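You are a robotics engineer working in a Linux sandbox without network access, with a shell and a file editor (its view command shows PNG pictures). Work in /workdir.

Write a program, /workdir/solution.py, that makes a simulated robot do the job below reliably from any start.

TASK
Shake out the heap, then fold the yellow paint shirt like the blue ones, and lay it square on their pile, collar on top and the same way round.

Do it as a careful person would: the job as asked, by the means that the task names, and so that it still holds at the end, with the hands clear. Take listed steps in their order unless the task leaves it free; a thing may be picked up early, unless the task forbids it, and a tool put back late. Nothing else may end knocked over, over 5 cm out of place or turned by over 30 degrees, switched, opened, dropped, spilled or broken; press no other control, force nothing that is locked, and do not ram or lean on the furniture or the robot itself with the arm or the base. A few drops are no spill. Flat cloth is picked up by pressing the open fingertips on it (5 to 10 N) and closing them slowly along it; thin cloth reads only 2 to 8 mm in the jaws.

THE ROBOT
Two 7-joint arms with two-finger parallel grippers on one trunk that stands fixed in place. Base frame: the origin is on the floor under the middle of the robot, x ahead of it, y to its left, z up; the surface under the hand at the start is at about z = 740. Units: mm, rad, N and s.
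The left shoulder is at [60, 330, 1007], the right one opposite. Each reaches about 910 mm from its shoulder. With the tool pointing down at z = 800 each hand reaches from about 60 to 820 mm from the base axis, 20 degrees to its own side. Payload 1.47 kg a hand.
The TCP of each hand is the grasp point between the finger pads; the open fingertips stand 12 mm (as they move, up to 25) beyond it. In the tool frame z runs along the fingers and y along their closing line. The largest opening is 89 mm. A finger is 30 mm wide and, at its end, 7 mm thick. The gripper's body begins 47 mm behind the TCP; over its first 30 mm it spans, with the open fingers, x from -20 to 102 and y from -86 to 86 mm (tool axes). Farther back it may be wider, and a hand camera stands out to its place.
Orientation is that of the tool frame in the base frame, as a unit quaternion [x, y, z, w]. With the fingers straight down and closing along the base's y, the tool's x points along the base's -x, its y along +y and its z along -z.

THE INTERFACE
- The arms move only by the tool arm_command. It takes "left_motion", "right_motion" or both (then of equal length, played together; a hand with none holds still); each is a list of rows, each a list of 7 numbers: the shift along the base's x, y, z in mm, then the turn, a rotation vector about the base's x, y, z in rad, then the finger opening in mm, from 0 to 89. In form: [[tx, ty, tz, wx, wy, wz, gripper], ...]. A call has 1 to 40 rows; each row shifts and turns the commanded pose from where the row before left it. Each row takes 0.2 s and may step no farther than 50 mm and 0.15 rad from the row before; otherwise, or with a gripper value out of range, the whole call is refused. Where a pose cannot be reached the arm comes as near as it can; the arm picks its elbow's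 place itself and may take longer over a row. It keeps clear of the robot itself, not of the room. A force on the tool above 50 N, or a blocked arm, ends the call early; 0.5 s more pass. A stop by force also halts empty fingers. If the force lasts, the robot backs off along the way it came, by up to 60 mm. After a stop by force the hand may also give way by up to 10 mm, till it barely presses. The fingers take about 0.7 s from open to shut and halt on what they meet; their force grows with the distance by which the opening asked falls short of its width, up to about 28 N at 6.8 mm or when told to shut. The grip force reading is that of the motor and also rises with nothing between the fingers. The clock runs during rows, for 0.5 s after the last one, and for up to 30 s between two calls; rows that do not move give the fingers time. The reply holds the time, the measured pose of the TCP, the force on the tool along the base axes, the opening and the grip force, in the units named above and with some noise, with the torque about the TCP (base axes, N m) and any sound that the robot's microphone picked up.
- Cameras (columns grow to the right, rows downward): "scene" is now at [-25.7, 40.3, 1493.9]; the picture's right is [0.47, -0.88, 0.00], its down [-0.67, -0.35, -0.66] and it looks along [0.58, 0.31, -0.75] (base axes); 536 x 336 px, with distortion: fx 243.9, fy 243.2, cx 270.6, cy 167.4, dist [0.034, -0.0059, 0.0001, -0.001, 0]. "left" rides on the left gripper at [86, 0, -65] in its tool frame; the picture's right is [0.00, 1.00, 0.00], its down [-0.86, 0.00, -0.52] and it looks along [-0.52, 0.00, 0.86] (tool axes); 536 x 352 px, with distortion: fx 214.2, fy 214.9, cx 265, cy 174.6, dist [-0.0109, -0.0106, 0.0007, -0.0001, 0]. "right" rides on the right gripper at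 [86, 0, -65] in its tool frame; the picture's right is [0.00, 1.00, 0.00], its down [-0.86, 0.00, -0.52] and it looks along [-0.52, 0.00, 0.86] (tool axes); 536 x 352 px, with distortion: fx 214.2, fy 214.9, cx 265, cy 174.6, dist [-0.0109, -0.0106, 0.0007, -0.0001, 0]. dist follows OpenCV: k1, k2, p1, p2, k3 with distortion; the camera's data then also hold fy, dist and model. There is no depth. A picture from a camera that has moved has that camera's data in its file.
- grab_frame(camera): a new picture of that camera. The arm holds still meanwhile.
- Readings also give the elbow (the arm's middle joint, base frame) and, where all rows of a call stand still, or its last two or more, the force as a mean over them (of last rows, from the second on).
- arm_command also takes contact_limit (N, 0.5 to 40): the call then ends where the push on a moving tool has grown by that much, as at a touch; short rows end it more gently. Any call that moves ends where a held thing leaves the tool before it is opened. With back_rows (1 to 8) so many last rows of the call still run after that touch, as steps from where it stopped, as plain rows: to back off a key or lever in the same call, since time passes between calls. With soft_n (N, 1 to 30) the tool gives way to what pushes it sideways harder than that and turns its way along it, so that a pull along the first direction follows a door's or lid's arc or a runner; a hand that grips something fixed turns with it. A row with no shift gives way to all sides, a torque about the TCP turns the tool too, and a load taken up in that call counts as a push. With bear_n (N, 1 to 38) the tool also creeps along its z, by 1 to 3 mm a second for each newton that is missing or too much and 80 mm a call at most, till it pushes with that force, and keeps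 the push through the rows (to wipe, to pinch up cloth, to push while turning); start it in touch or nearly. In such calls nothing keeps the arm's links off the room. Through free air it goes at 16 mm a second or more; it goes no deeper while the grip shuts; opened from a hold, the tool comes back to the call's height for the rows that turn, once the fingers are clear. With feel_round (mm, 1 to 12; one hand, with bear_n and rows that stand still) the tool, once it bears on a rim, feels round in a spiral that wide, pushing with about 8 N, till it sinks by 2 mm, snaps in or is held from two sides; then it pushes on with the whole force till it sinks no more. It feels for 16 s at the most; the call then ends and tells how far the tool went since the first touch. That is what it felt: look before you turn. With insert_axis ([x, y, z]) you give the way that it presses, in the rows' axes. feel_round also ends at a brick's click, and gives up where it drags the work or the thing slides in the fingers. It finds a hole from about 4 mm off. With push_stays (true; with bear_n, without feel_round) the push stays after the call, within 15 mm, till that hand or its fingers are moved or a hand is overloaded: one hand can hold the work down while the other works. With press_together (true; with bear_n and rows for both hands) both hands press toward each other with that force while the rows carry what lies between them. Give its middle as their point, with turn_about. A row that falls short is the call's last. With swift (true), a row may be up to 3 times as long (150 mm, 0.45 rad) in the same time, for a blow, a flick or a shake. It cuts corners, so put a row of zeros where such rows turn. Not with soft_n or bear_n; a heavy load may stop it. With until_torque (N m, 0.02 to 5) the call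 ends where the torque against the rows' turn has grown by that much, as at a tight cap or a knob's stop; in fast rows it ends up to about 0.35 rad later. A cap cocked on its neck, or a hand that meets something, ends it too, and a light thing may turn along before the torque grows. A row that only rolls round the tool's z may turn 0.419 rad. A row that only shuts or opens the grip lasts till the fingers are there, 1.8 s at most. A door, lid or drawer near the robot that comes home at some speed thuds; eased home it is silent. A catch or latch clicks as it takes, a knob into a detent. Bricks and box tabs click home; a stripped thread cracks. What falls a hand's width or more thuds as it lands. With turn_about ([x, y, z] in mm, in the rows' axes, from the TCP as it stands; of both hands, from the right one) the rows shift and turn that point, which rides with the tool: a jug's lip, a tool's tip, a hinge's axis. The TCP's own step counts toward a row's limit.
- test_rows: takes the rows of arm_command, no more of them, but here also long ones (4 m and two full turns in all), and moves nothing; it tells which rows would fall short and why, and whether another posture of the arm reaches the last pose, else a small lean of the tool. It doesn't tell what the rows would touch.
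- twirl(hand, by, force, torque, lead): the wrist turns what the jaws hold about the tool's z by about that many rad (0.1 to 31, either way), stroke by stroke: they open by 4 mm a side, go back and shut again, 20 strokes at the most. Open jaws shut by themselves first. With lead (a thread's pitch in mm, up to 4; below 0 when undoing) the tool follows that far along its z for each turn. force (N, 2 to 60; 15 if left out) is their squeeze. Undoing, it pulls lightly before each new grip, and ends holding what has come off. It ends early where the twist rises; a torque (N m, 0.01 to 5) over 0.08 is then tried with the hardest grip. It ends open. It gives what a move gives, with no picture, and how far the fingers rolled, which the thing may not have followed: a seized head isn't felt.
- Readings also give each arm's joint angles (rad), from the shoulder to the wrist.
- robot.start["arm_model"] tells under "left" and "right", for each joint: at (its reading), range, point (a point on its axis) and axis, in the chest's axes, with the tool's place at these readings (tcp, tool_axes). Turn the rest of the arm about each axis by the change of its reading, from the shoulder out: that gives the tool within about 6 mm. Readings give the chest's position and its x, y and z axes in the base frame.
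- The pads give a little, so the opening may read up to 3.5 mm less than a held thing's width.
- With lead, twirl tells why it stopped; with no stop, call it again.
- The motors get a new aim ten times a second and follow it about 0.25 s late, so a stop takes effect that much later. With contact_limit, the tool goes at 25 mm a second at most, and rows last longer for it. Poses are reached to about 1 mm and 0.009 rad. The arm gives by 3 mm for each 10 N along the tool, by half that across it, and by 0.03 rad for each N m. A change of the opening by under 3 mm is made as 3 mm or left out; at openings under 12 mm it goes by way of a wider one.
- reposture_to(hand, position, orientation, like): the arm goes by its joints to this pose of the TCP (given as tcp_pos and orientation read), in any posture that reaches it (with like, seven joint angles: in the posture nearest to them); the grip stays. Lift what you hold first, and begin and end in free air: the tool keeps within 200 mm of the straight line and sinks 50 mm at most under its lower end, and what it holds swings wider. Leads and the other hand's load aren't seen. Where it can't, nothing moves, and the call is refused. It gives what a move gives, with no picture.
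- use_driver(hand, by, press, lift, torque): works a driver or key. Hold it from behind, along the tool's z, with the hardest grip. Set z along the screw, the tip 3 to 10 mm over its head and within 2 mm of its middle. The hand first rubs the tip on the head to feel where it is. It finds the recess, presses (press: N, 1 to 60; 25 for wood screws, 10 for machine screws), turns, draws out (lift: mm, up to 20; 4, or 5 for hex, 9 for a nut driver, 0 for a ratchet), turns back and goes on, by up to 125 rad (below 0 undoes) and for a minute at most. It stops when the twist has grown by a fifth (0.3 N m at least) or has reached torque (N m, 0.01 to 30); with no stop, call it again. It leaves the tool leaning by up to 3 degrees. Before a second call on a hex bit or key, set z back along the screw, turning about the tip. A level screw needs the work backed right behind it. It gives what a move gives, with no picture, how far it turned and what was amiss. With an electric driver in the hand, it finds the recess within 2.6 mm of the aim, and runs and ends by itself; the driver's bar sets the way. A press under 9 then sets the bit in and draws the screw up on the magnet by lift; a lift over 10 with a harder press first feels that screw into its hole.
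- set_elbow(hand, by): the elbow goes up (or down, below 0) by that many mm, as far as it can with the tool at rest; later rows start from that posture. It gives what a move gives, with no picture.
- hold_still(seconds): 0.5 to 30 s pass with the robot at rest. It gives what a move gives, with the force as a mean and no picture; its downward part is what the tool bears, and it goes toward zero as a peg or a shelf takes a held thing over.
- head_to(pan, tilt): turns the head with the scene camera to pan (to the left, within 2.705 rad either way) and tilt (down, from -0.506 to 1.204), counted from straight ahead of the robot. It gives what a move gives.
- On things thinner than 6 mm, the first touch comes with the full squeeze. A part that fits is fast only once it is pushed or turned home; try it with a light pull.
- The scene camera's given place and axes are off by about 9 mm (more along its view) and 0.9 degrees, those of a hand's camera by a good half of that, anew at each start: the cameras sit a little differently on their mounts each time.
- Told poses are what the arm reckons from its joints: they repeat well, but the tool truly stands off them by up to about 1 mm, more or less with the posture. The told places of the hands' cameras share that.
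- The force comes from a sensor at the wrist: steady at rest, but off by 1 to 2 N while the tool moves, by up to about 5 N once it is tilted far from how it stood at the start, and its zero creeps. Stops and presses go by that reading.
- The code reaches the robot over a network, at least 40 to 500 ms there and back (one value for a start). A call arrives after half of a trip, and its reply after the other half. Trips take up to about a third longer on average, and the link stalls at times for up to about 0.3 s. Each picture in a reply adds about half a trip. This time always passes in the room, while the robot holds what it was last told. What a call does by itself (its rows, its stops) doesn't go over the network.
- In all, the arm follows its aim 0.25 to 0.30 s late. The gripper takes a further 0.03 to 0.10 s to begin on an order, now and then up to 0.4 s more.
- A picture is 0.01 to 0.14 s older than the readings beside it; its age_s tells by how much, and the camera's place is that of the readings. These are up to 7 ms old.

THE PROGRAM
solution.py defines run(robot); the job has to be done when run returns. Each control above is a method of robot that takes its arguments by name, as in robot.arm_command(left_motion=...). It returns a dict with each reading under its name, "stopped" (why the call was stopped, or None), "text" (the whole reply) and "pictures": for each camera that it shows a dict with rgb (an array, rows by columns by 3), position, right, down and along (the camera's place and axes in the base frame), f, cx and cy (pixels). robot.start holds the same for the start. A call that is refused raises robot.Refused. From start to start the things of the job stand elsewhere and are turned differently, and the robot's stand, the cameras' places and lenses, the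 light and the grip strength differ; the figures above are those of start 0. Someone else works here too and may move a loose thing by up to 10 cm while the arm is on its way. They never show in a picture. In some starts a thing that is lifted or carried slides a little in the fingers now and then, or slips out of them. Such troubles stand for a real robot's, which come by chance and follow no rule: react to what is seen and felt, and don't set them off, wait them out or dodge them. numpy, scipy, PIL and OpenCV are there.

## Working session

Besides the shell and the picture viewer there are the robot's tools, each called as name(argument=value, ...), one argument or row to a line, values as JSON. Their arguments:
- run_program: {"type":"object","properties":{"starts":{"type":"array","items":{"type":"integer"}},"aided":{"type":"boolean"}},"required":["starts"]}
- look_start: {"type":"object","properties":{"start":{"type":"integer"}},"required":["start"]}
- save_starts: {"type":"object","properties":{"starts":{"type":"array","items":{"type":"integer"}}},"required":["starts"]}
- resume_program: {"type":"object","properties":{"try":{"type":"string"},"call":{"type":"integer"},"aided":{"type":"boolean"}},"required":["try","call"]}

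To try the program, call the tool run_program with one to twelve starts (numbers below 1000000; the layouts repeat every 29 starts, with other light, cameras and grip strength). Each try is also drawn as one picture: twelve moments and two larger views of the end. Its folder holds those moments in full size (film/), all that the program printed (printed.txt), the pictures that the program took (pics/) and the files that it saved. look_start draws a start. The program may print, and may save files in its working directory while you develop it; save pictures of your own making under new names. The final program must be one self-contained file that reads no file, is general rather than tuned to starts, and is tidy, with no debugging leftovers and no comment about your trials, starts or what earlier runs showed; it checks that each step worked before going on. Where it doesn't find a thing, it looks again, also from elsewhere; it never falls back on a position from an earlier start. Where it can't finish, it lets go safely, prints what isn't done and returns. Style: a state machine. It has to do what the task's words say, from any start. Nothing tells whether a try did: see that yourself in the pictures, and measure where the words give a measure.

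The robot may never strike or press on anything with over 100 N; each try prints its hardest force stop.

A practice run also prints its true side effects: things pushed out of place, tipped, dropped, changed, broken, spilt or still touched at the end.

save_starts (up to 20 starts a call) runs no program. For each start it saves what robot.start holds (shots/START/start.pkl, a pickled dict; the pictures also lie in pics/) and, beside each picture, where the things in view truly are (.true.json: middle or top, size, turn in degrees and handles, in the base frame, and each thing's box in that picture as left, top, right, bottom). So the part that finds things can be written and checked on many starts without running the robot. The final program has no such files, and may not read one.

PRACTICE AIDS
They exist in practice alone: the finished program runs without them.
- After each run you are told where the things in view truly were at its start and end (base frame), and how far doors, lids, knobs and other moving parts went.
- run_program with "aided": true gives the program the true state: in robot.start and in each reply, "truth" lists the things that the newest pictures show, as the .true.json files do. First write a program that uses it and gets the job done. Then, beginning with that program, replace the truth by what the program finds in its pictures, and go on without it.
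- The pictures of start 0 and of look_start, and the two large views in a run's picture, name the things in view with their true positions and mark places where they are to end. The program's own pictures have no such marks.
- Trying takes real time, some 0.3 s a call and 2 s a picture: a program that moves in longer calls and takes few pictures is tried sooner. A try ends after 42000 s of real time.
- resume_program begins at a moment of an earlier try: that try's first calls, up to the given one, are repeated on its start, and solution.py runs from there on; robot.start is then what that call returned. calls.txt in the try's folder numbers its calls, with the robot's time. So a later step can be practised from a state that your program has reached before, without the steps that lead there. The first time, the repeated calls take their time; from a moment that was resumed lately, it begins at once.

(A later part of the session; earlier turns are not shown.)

View /workdir/dev/v.png

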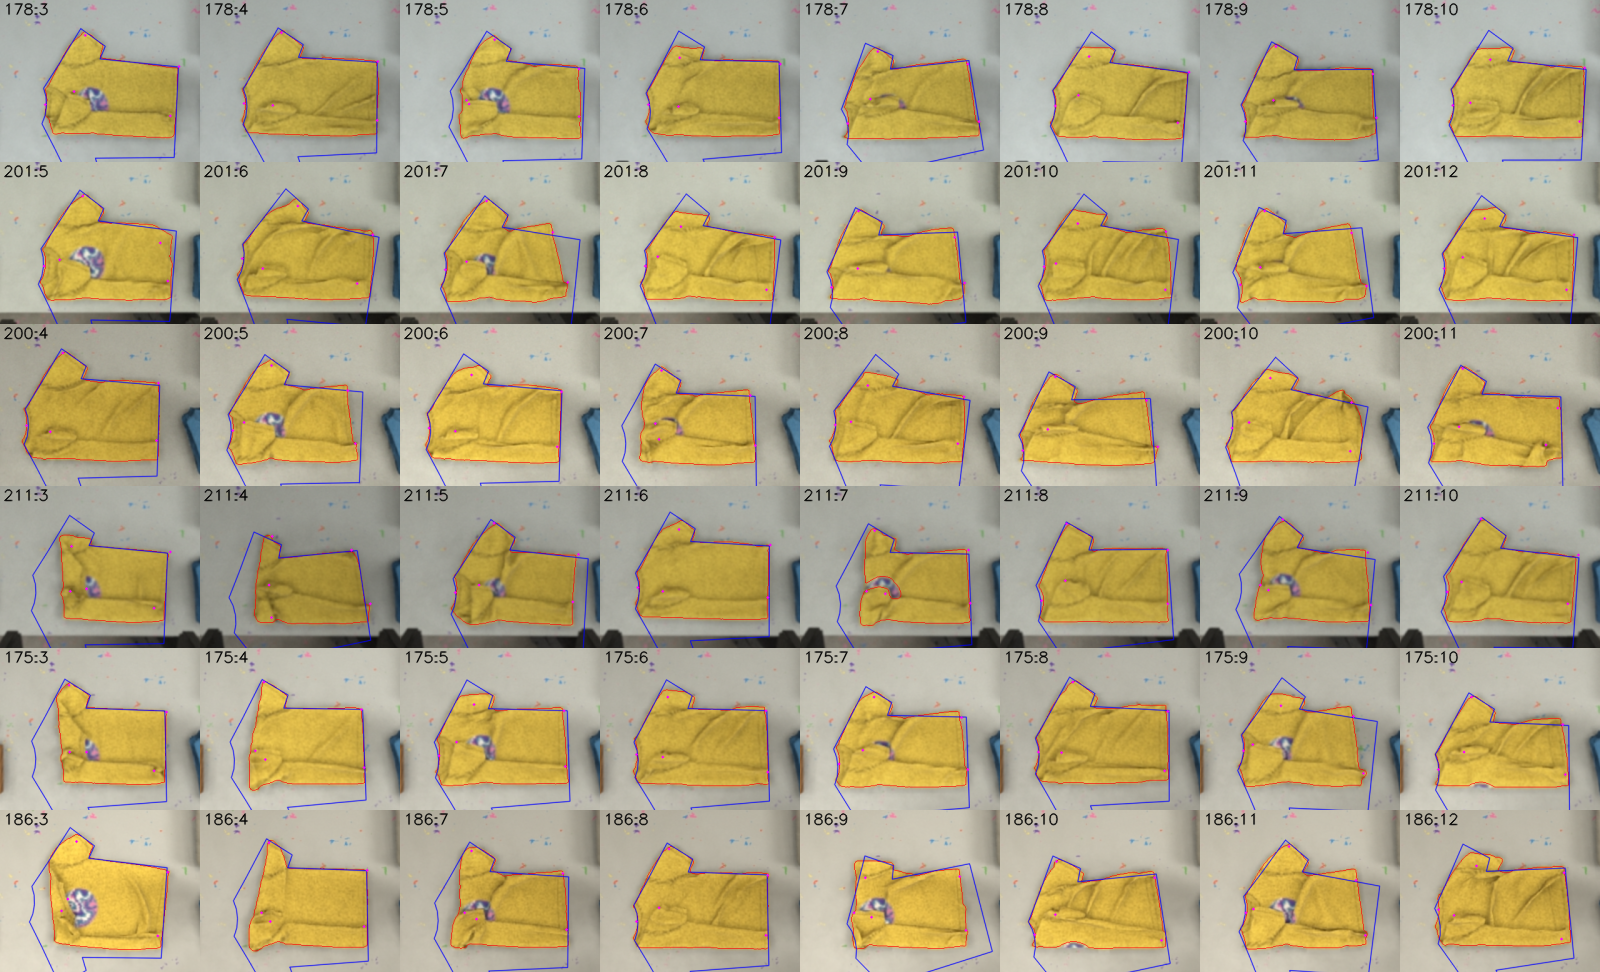

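```bash
cd /workdir && wc -l dev/main.py solution.py dev/sol016.py
```

```text
  1228 dev/main.py
  1228 solution.py
  1138 dev/sol016.py
  3594 total
```

```bash
cd /workdir && sed -n 1,420p dev/main.py
```

```text
"""Shake out the yellow shirt, fold it like the blue ones and lay it on their pile."""
from collections import namedtuple
from itertools import product

import cv2
import numpy as np
from scipy.optimize import least_squares
from scipy.spatial import cKDTree
from scipy.spatial.distance import cdist
from scipy.spatial.transform import Rotation

LEFT, RIGHT = "left", "right"
HANDS = (LEFT, RIGHT)
TABLE = 740.0
PILE_HEIGHT, BASKET_HEIGHT, WOODWORK_HEIGHT = 42.0, 85.0, 75.0
FOLDED = np.array([189.0, 229.0])  # width and length of a folded shirt
rad = np.radians
V = dict()  #DEV
note = lambda *a, **k: None  #DEV


# ---------------------------------------------------------------- plane geometry

def unit(heading):
    return np.array([np.cos(heading), np.sin(heading)])


def heading_of(vector):
    return float(np.arctan2(vector[1], vector[0]))


def wrap(angle, about=0.0, period=2 * np.pi):
    return about + (angle - about + period / 2) % period - period / 2


def length(vector):
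    return float(np.linalg.norm(vector))


def axes(heading):
    """Columns: to the right of the heading (u), and along it (v)."""
    c, s = np.cos(heading), np.sin(heading)
    return np.stack([np.stack([s, c], -1), np.stack([-c, s], -1)], -2)


class Frame:
    """A place and a heading on the table."""

    def __init__(self, origin, heading):
        self.origin, self.heading = np.array(origin, float), float(heading)
        self.u, self.v = axes(self.heading).T

    def place(self, *uv):
        return self.origin + np.squeeze(np.array(uv, float)) @ axes(self.heading).T

    def local(self, xy):
        return (np.asarray(xy, float) - self.origin) @ axes(self.heading)


# ---------------------------------------------------------------- pictures as maps of the table

CELL = 2.0
MAP_ORIGIN = np.array([80.0, -350.0])
GRID_X, GRID_Y = np.meshgrid(np.arange(MAP_ORIGIN[0], 1000, CELL), np.arange(MAP_ORIGIN[1], 950, CELL), indexing="ij")


def to_cell(xy):
    """Column and row in the map."""
    return ((np.asarray(xy, float) - MAP_ORIGIN) / CELL)[..., ::-1]


def from_cell(cell):
    return MAP_ORIGIN + np.asarray(cell, float)[..., ::-1] * CELL


def disc(radius):
    n = 2 * int(round(radius / CELL)) + 1
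    return cv2.getStructuringElement(cv2.MORPH_ELLIPSE, (n, n))


def morph(mask, operation, radius):
    return cv2.morphologyEx(mask.astype(np.uint8), operation, disc(radius)) > 0


def depth_in(mask):
    return CELL * cv2.distanceTransform(mask.astype(np.uint8), cv2.DIST_L2, 3)


def largest(mask):
    count, labels, stats, _ = cv2.connectedComponentsWithStats(mask.astype(np.uint8), connectivity=4)
    return labels == 1 + np.argmax(stats[1:, cv2.CC_STAT_AREA]) if count > 1 else np.zeros(mask.shape, bool)


def contour(mask):
    return max(cv2.findContours(mask.astype(np.uint8), cv2.RETR_EXTERNAL, cv2.CHAIN_APPROX_NONE)[0], key=len)


def filled(cells):
    return cv2.fillPoly(np.zeros(GRID_X.shape, np.uint8), [cells], 1) > 0


def hull_of(mask):
    return filled(cv2.convexHull(cv2.findNonZero(mask.astype(np.uint8))))


def area(mask):
    return float(mask.sum()) * CELL ** 2


def points(mask, every=1):
    part = np.s_[::every, ::every]
    return np.c_[GRID_X[part][mask[part]], GRID_Y[part][mask[part]]]


def resample(polygon, step):
    closed = np.vstack([polygon, polygon[:1]])
    run = np.r_[0, np.cumsum(np.linalg.norm(np.diff(closed, axis=0), axis=1))]
    at = np.arange(step / 2, run[-1], step)
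    return np.c_[np.interp(at, run, closed[:, 0]), np.interp(at, run, closed[:, 1])]


def outward_normals(curve, span):
    along = np.roll(curve, -span, 0) - np.roll(curve, span, 0)
    normals = np.c_[along[:, 1], -along[:, 0]] / (np.linalg.norm(along, axis=1)[:, None] + 1e-9)
    return normals * np.sign(np.sum(normals * (curve - curve.mean(0))))


class TopView:
    """A picture projected onto a level plane, with its colours balanced on the grey table."""

    def __init__(self, picture, height):
        ray = np.stack([GRID_X, GRID_Y, np.full_like(GRID_X, height)], -1) - picture["position"]
        depth = np.maximum(ray @ picture["along"], 1e-3)
        x, y = ray @ picture["right"] / depth, ray @ picture["down"] / depth
        k1, k2, p1, p2, k3 = picture.get("dist", [0] * 5)
        r2 = np.minimum(x * x + y * y, 3.2)
        gain = 1 + r2 * (k1 + r2 * (k2 + r2 * k3))
        col = picture["f"] * (x * gain + 2 * p1 * x * y + p2 * (r2 + 2 * x * x)) + picture["cx"]
        row = picture.get("fy", picture["f"]) * (y * gain + p1 * (r2 + 2 * y * y) + 2 * p2 * x * y) + picture["cy"]
        rows, cols = picture["rgb"].shape[:2]
        self.seen = (r2 < 3.2) & (col > 0) & (col < cols - 1) & (row > 0) & (row < rows - 1)
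        col, row = (np.where(self.seen, a, -9).astype(np.float32) for a in (col, row))
        self.rgb = cv2.remap(np.ascontiguousarray(picture["rgb"]), col, row, cv2.INTER_LINEAR)
        colour = self.rgb.astype(np.float32) + 1
        high, low = colour.max(-1), colour.min(-1)
        grey = self.seen & (high > 70) & (high < 253) & (low > 0.72 * high)
        colour /= np.median(colour[grey], axis=0) if grey.sum() > 500 else 170.0
        r, g, b = np.moveaxis(colour, -1, 0)
        self.light = colour.mean(-1)
        self.yellow = self.seen & (b < 0.66 * g) & (g > 0.76 * r) & (g < 1.08 * r) & (g > 0.13)
        self.purple = self.seen & (b > 1.12 * g) & (r > 0.95 * g) & (b > 0.2)
        self.blue = self.seen & (b > 1.45 * r) & (g > 1.15 * r) & (b > 0.12)
        self.wood = self.seen & (g < 0.8 * r) & (b < 0.9 * g) & (g > 0.13)


def find_front_edge(picture):
    """The x of the table's near edge: the first step in brightness on the way toward the robot."""
    view = TopView(picture, TABLE)
    x, y = picture["position"][:2]
    band = np.abs(GRID_Y[0] - y) < 170
    usable = (view.seen & ~morph(view.yellow, cv2.MORPH_DILATE, 8))[:, band]
    light = np.log(cv2.blur(view.light, (5, 1))[:, band])
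    for row in range(int(to_cell([x - 80, y])[1]), 3, -1):
        both = usable[row - 3] & usable[row + 3]
        if both.sum() > 40 and abs(np.median((light[row + 3] - light[row - 3])[both])) > 0.12:
            return float(GRID_X[row - 2, 0])
    return None


def find_basket_side(picture, front):
    """The y of the wall of the basket behind the pile, from the shadow at its foot."""
    view = TopView(picture, TABLE)
    band = np.abs(GRID_X[:, 0] - front - 420) < 45
    light = np.median(np.log(np.where(view.yellow, 1, view.light)[band]), 0)
    trough = (np.minimum(np.roll(light, 25), np.roll(light, -25)) - light > 0.15) & (GRID_Y[0] < picture["position"][1])
    if not trough.any():
        return None
    near_first = np.abs(GRID_Y[0] - GRID_Y[0, trough].max()) < 50
    return float(GRID_Y[0, near_first][np.argmin(light[near_first])])


def find_woodwork_side(picture, front):
    """The y at which the wooden things on the left of the table begin."""
    view = TopView(picture, TABLE)
    wood = morph(view.wood & ~morph(morph(view.yellow, cv2.MORPH_OPEN, 10), cv2.MORPH_DILATE, 6), cv2.MORPH_OPEN, 12)
    wood &= (GRID_Y > picture["position"][1]) & (np.abs(GRID_X - front - 250) < 250)
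    return float(GRID_Y[wood].min()) if wood.any() else None


def find_pile(picture):
    """The middle of the blue pile, headed toward its collars."""
    footprint, ink = np.ones(GRID_X.shape, bool), None
    for height in (TABLE + 6, TABLE + PILE_HEIGHT - 3):
        view = TopView(picture, height)
        blue = largest(morph(morph(view.blue, cv2.MORPH_OPEN, 4), cv2.MORPH_CLOSE, 8))
        if area(blue) < 12000:
            return None
        hull = hull_of(blue)
        if (morph(hull, cv2.MORPH_DILATE, 4) & ~view.seen).any():
            return None
        footprint &= hull
        ink = view.purple & hull
    if area(ink) < 500 or not 30000 < area(footprint) < 60000:
        return None
    middle, _, turn = cv2.minAreaRect(points(footprint).astype(np.float32))
    return Frame(middle, wrap(rad(turn), heading_of(middle - points(ink).mean(0)), np.pi / 2))


# ---------------------------------------------------------------- how the hand camera sits on its mount

MOUNT_PLAY = np.r_[[3.0] * 3, [rad(0.3)] * 3]  # likely shift and turn, in the camera's axes


def camera_axes(picture):
    return np.array([picture[name] for name in ("right", "down", "along")], float)


def remounted(picture, error):
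    """A picture with its camera's place and axes corrected."""
    told = camera_axes(picture)
    right, down, along = Rotation.from_rotvec(error[3:]).as_matrix().T @ told
    return {**picture, "position": picture["position"] + error[:3] @ told, "right": right, "down": down, "along": along}


def match_marks(pictures, front):
    """Where the same paint marks on the table appear in two pictures."""
    marks, bare = [], GRID_X > front + 20
    for view in (TopView(picture, TABLE) for picture in pictures):
        colour = np.log(view.rgb + 20.0).astype(np.float32)
        marks.append(cv2.GaussianBlur(colour, (0, 0), 1.2) - cv2.GaussianBlur(colour, (0, 0), 6))
        bare &= view.seen & morph(np.abs(np.log(view.light)) < 0.4, cv2.MORPH_CLOSE, 14)
        bare &= ~morph(view.yellow | view.blue, cv2.MORPH_OPEN, 10)
    bare = np.pad(morph(bare, cv2.MORPH_ERODE, 22)[30:-30, 30:-30], 30).astype(np.uint8)
    spots = cv2.goodFeaturesToTrack(np.linalg.norm(marks[1], axis=-1), 120, 0.01, 8, mask=bare, blockSize=5)
    pairs = []
    for col, row in [] if spots is None else spots[:, 0].astype(int):
        wide, narrow = (m[row - n:row + n + 1, col - n:col + n + 1] for m, n in zip(marks, (28, 10)))
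        match = cv2.matchTemplate(wide, narrow, cv2.TM_CCOEFF_NORMED)
        _, best, _, at = cv2.minMaxLoc(cv2.resize(match, None, fx=5, fy=5, interpolation=cv2.INTER_CUBIC))
        if best > 0.65:
            pairs.append(from_cell([(np.array(at) - 2) / 5 - 18 + (col, row), (col, row)]))
    return np.reshape(pairs, (-1, 2, 2))


def find_mount_error(pictures, front):
    """The correction that makes two pictures of one hand camera agree about the table."""
    pairs = match_marks(pictures, front)

    def on_table(picture, xy, error):
        true = remounted(picture, error)
        rays = (np.c_[xy, np.full(len(xy), TABLE)] - picture["position"]) @ camera_axes(picture).T @ camera_axes(true)
        return true["position"][:2] + rays[:, :2] * (TABLE - true["position"][2]) / rays[:, 2:]

    def gaps(shares):
        return np.subtract(*[on_table(picture, pairs[:, k], shares * MOUNT_PLAY) for k, picture in enumerate(pictures)])

    shares = np.zeros(6)
    for tolerance in (15, 6, 3, 1.5, 1.5):
        weights = 0.5 / np.sqrt(1 + (np.linalg.norm(gaps(shares), axis=1, keepdims=True) / tolerance) ** 4)
        shares = least_squares(lambda s: np.r_[(gaps(s) * weights).ravel(), s], shares).x
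    agreeing = np.sum(np.linalg.norm(gaps(shares), axis=1) < 2)
    return shares * MOUNT_PLAY if agreeing >= 10 else np.zeros(6)


# ---------------------------------------------------------------- the shirt

# Outline of the flat shirt: u across from its middle, v up from the hem.
HEM_CORNER, ARMPIT, CUFF, SLEEVE_TIP, NECK_POINT = np.array([(145., 0), (159, 252), (200, 237), (253, 318), (57, 428)])
HALF_PATTERN = np.array([(0, 0), HEM_CORNER, ARMPIT, CUFF, SLEEVE_TIP, (135, 383), NECK_POINT, (30, 419), (0, 416)])
PATTERN = np.vstack([HALF_PATTERN, HALF_PATTERN[-2:0:-1] * [-1, 1]])
RIM = resample(PATTERN, 12)
RIM_NORMALS = outward_normals(RIM, 1)
RIM_WEIGHTS = 1 + 1.5 * (np.linalg.norm(np.abs(RIM) - CUFF, axis=1) < 70)
PATTERN_CORNERS = [(HEM_CORNER, 135), (CUFF, 107), (SLEEVE_TIP, 197), (NECK_POINT, 262)]
PATTERN_MARGIN = np.array([350, 90])
OFF_PATTERN = depth_in(
    cv2.fillPoly(np.ones((300, 350), np.uint8), [np.round((PATTERN + PATTERN_MARGIN) / CELL).astype(np.int32)], 0))
HEM_GRIP = np.array([121.0, 23.0])
SLEEVE_GRIP = np.array([222.0, 312.0])
SHOULDER_GRIP = np.array([178.0, 342.0])

# A rectangle fitted to folded cloth: a frame at the middle of its lower end, its measures,
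# how far the cloth sticks out of it and how much of it the cloth covers.
Box = namedtuple("Box", "frame width length bulge fill")


class Corner:
    def __init__(self, place, inward, bluntness):
        self.place, self.inward, self.bluntness = place, inward / length(inward), bluntness

    def inside(self, depth):
        return self.place + depth * self.inward


class Shirt:
    """The yellow shirt's silhouette in one picture."""

    def __init__(self, picture, height=TABLE + 5):
        view = self.view = TopView(picture, height)
        cloth = morph(morph(view.yellow, cv2.MORPH_CLOSE, 3), cv2.MORPH_OPEN, 5)
        cloth &= largest(morph(cloth, cv2.MORPH_DILATE, 10))
        self.found = area(cloth) > 6000
        if not self.found:
            return
        ink = morph(morph((view.purple | view.blue) & hull_of(cloth) & ~cloth, cv2.MORPH_CLOSE, 8), cv2.MORPH_OPEN, 10)
        self.mask = filled(contour(largest(morph(cloth | ink, cv2.MORPH_CLOSE, 5))))
        self.area = area(self.mask)
        self.ink = view.purple & morph(self.mask, cv2.MORPH_ERODE, 10)
        self.edge = resample(from_cell(contour(self.mask)[:, 0]), 4)
        self.corners = self.find_corners()

    def find_corners(self, radius=45):
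        """Convex corners of the silhouette, the sharpest first."""
        kernel = disc(radius).astype(np.float32) / disc(radius).sum()
        col, row = np.round(to_cell(self.edge)).astype(int).T
        share, x, y = (cv2.filter2D((self.mask * a).astype(np.float32), -1, kernel)[row, col] for a in (1, GRID_X, GRID_Y))
        corners = []
        for i in np.argsort(share):
            sharpest_here = share[i] <= share[np.arange(i - 4, i + 5) % len(share)].min()
            if share[i] < 0.43 and sharpest_here and all(length(self.edge[i] - c.place) > radius for c in corners):
                corners.append(Corner(self.edge[i], np.array([x[i], y[i]]) / share[i] - self.edge[i], float(share[i])))
        return corners

    def fit_pattern(self, likely_heading=None):
        """Lay the flat pattern on the silhouette: its frame, a score to 1, and each rim point's misfit."""
        normal_weight = 30.0
        tree = cKDTree(np.c_[self.edge, normal_weight * outward_normals(self.edge, 3)])
        body = points(self.mask, 6)
        poses = []
        for corner in self.corners[:9]:
            for uv, bisector in PATTERN_CORNERS:
                for side in (1, -1):
                    for turn in (-0.25, 0, 0.25):
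                        heading = heading_of(corner.inward) - side * rad(bisector - 90) + turn
                        poses.append([*(corner.place - axes(heading) @ (uv * [side, 1])), heading])
        poses = np.array(poses or [[*body.mean(0), 0]])
        for width in (28, 24, 20, 16, 14, 12, 12, 12, None):
            turns = axes(poses[:, 2])
            rim = poses[:, None, :2] + np.einsum("nij,kj->nki", turns, RIM)
            normals = np.einsum("nij,kj->nki", turns, RIM_NORMALS)
            misfit, nearest = tree.query(np.concatenate([rim, normal_weight * normals], -1), distance_upper_bound=70)
            misfit, nearest = np.minimum(misfit, 100), np.minimum(nearest, len(self.edge) - 1)
            if width is None:
                break
            weight = RIM_WEIGHTS * np.exp(-0.5 * (misfit / width) ** 2)
            middle = rim.mean(1)
            arm = (rim - middle[:, None]) / 200
            slope = np.dstack([normals, arm[..., 0] * normals[..., 1] - arm[..., 1] * normals[..., 0]])
            gap = ((self.edge[nearest] - rim) * normals).sum(-1)
            step = np.linalg.solve(np.einsum("nk,nki,nkj->nij", weight, slope, slope) + np.eye(3),
                                   np.einsum("nk,nki,nk->ni", weight, slope, gap)[..., None])[..., 0]
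            poses[:, 2] += step[:, 2] / 200
            poses[:, :2] = middle + step[:, :2] - axes(poses[:, 2]) @ RIM.mean(0)
        inside = np.einsum("nki,nij->nkj", body[None] - poses[:, None, :2], turns)
        col, row = np.moveaxis(np.round((inside + PATTERN_MARGIN) / CELL).astype(int), -1, 0)
        off = OFF_PATTERN[np.clip(row, 0, 299), np.clip(col, 0, 349)]
        scores = np.average(np.exp(-0.5 * (misfit / 13) ** 2), 1, RIM_WEIGHTS) - 0.7 * np.clip((off - 8) / 30, 0, 1).mean(1)
        unlikely = 0 if likely_heading is None else np.abs(wrap(poses[:, 2] - likely_heading)) > rad(25)
        best = int(np.argmax(scores - 0.15 * unlikely))
        return Frame(poses[best, :2], wrap(poses[best, 2], rad(90))), float(scores[best]), misfit[best]

    def nearest_edge(self, xy):
        return self.edge[np.argmin(np.linalg.norm(self.edge - xy, axis=1))]

    def far_corners(self, frame):
        """The hem corner and the sleeve's end on the far side of a shirt that lies along a frame."""
        u, v = frame.local(self.edge).T
        hem = np.argmax(u - 1.5 * v)
        return self.edge[hem], self.edge[np.argmax(u + 0.3 * v - 1000 * (v < v[hem] + 180))]

    def far_shoulder(self, frame, hem):
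        """The point on the far sleeve's upper edge just outside the side seam, or None where that edge is turned over."""
        u, v = frame.local(self.edge).T
        level = frame.local(hem)[1] + 140
        out = self.span(frame, 0, level)[1] + 25
        root, body = (v[(np.abs(u - at) < 4) & (v > level)] for at in (out, out - 90))
        whole = len(root) and np.ptp(root) > 88 and 28 < body.max(initial=level) - root.max() < 105
        return frame.place(out, root.max()) if whole else None

    def nearest_inside(self, xy, depth):
        """The point nearest to a given one that has cloth all round it."""
        depths = depth_in(self.mask)
        inner = points(depths >= min(depth, depths.max()))
        return inner[np.argmin(np.linalg.norm(inner - xy, axis=1))]

    def span(self, frame, axis, at, band=12):
        """Where the silhouette begins and ends along one axis of a frame, at a value of the other."""
        uv = frame.local(self.edge)
        values = uv[np.abs(uv[:, 1 - axis] - at) < band, axis]
        return (values.min(), values.max()) if len(values) else (0.0, 0.0)

    def box(self, heading):
        """The rectangle that fits the silhouette, lengthwise near a heading."""
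        frame = Frame(self.edge.mean(0), heading)
        for _ in range(3):
            v = frame.local(self.edge)[:, 1]
            levels = np.linspace(v.min() + 30, v.max() - 55, 15)
            spans = np.array([self.span(frame, 0, level, 5) for level in levels])
            slope, shift = np.polyfit(levels, spans.mean(1), 1)
            frame = Frame(frame.place(shift, 0), frame.heading - np.arctan(slope))
        start = np.median([self.span(frame, 1, u, 5)[0] for u in range(-50, 51, 10)])
        frame = Frame(frame.place(0, start), frame.heading)
        u, v = frame.local(self.edge).T
        width = float(np.median(np.ptp(spans, axis=1)))
        bulge = max(np.abs(u).max() - width / 2, -v.min())
        return Box(frame, width, float(v.max()), float(bulge), self.area / max(width * v.max(), 1))


# ---------------------------------------------------------------- the arms

SHOULDER = {LEFT: np.array([60.0, 330.0, 1007.0]), RIGHT: np.array([60.0, -330.0, 1007.0])}
ELBOW_HEIGHT = 1290.0  # with the upper arm upright
TIP = 24.0  # the shut fingertips stand this far beyond the TCP
EASY_STRETCH, FULL_STRETCH = 618.0, 628.0  # from the shoulder to the wrist
GAPE = 46.0
# Balls round the gripper, its camera and the wrist, and round one shut finger: x, y, z in the tool frame, and the radius.
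BODY = np.array([(0, 22, -80, 36), (0, -22, -80, 36), (0, 0, -125, 55), (87, 0, -66, 21), (-52, 0, -78, 23),
                 (0, 0, -190, 50), (0, 0, -260, 60)])
FINGER = np.array([(8, 3, 17, 7), (-8, 3, 17, 7), (5, 7, -4, 13), (-5, 7, -4, 13), (0, 15, -35, 19), (0, 23, -62, 19)])
```

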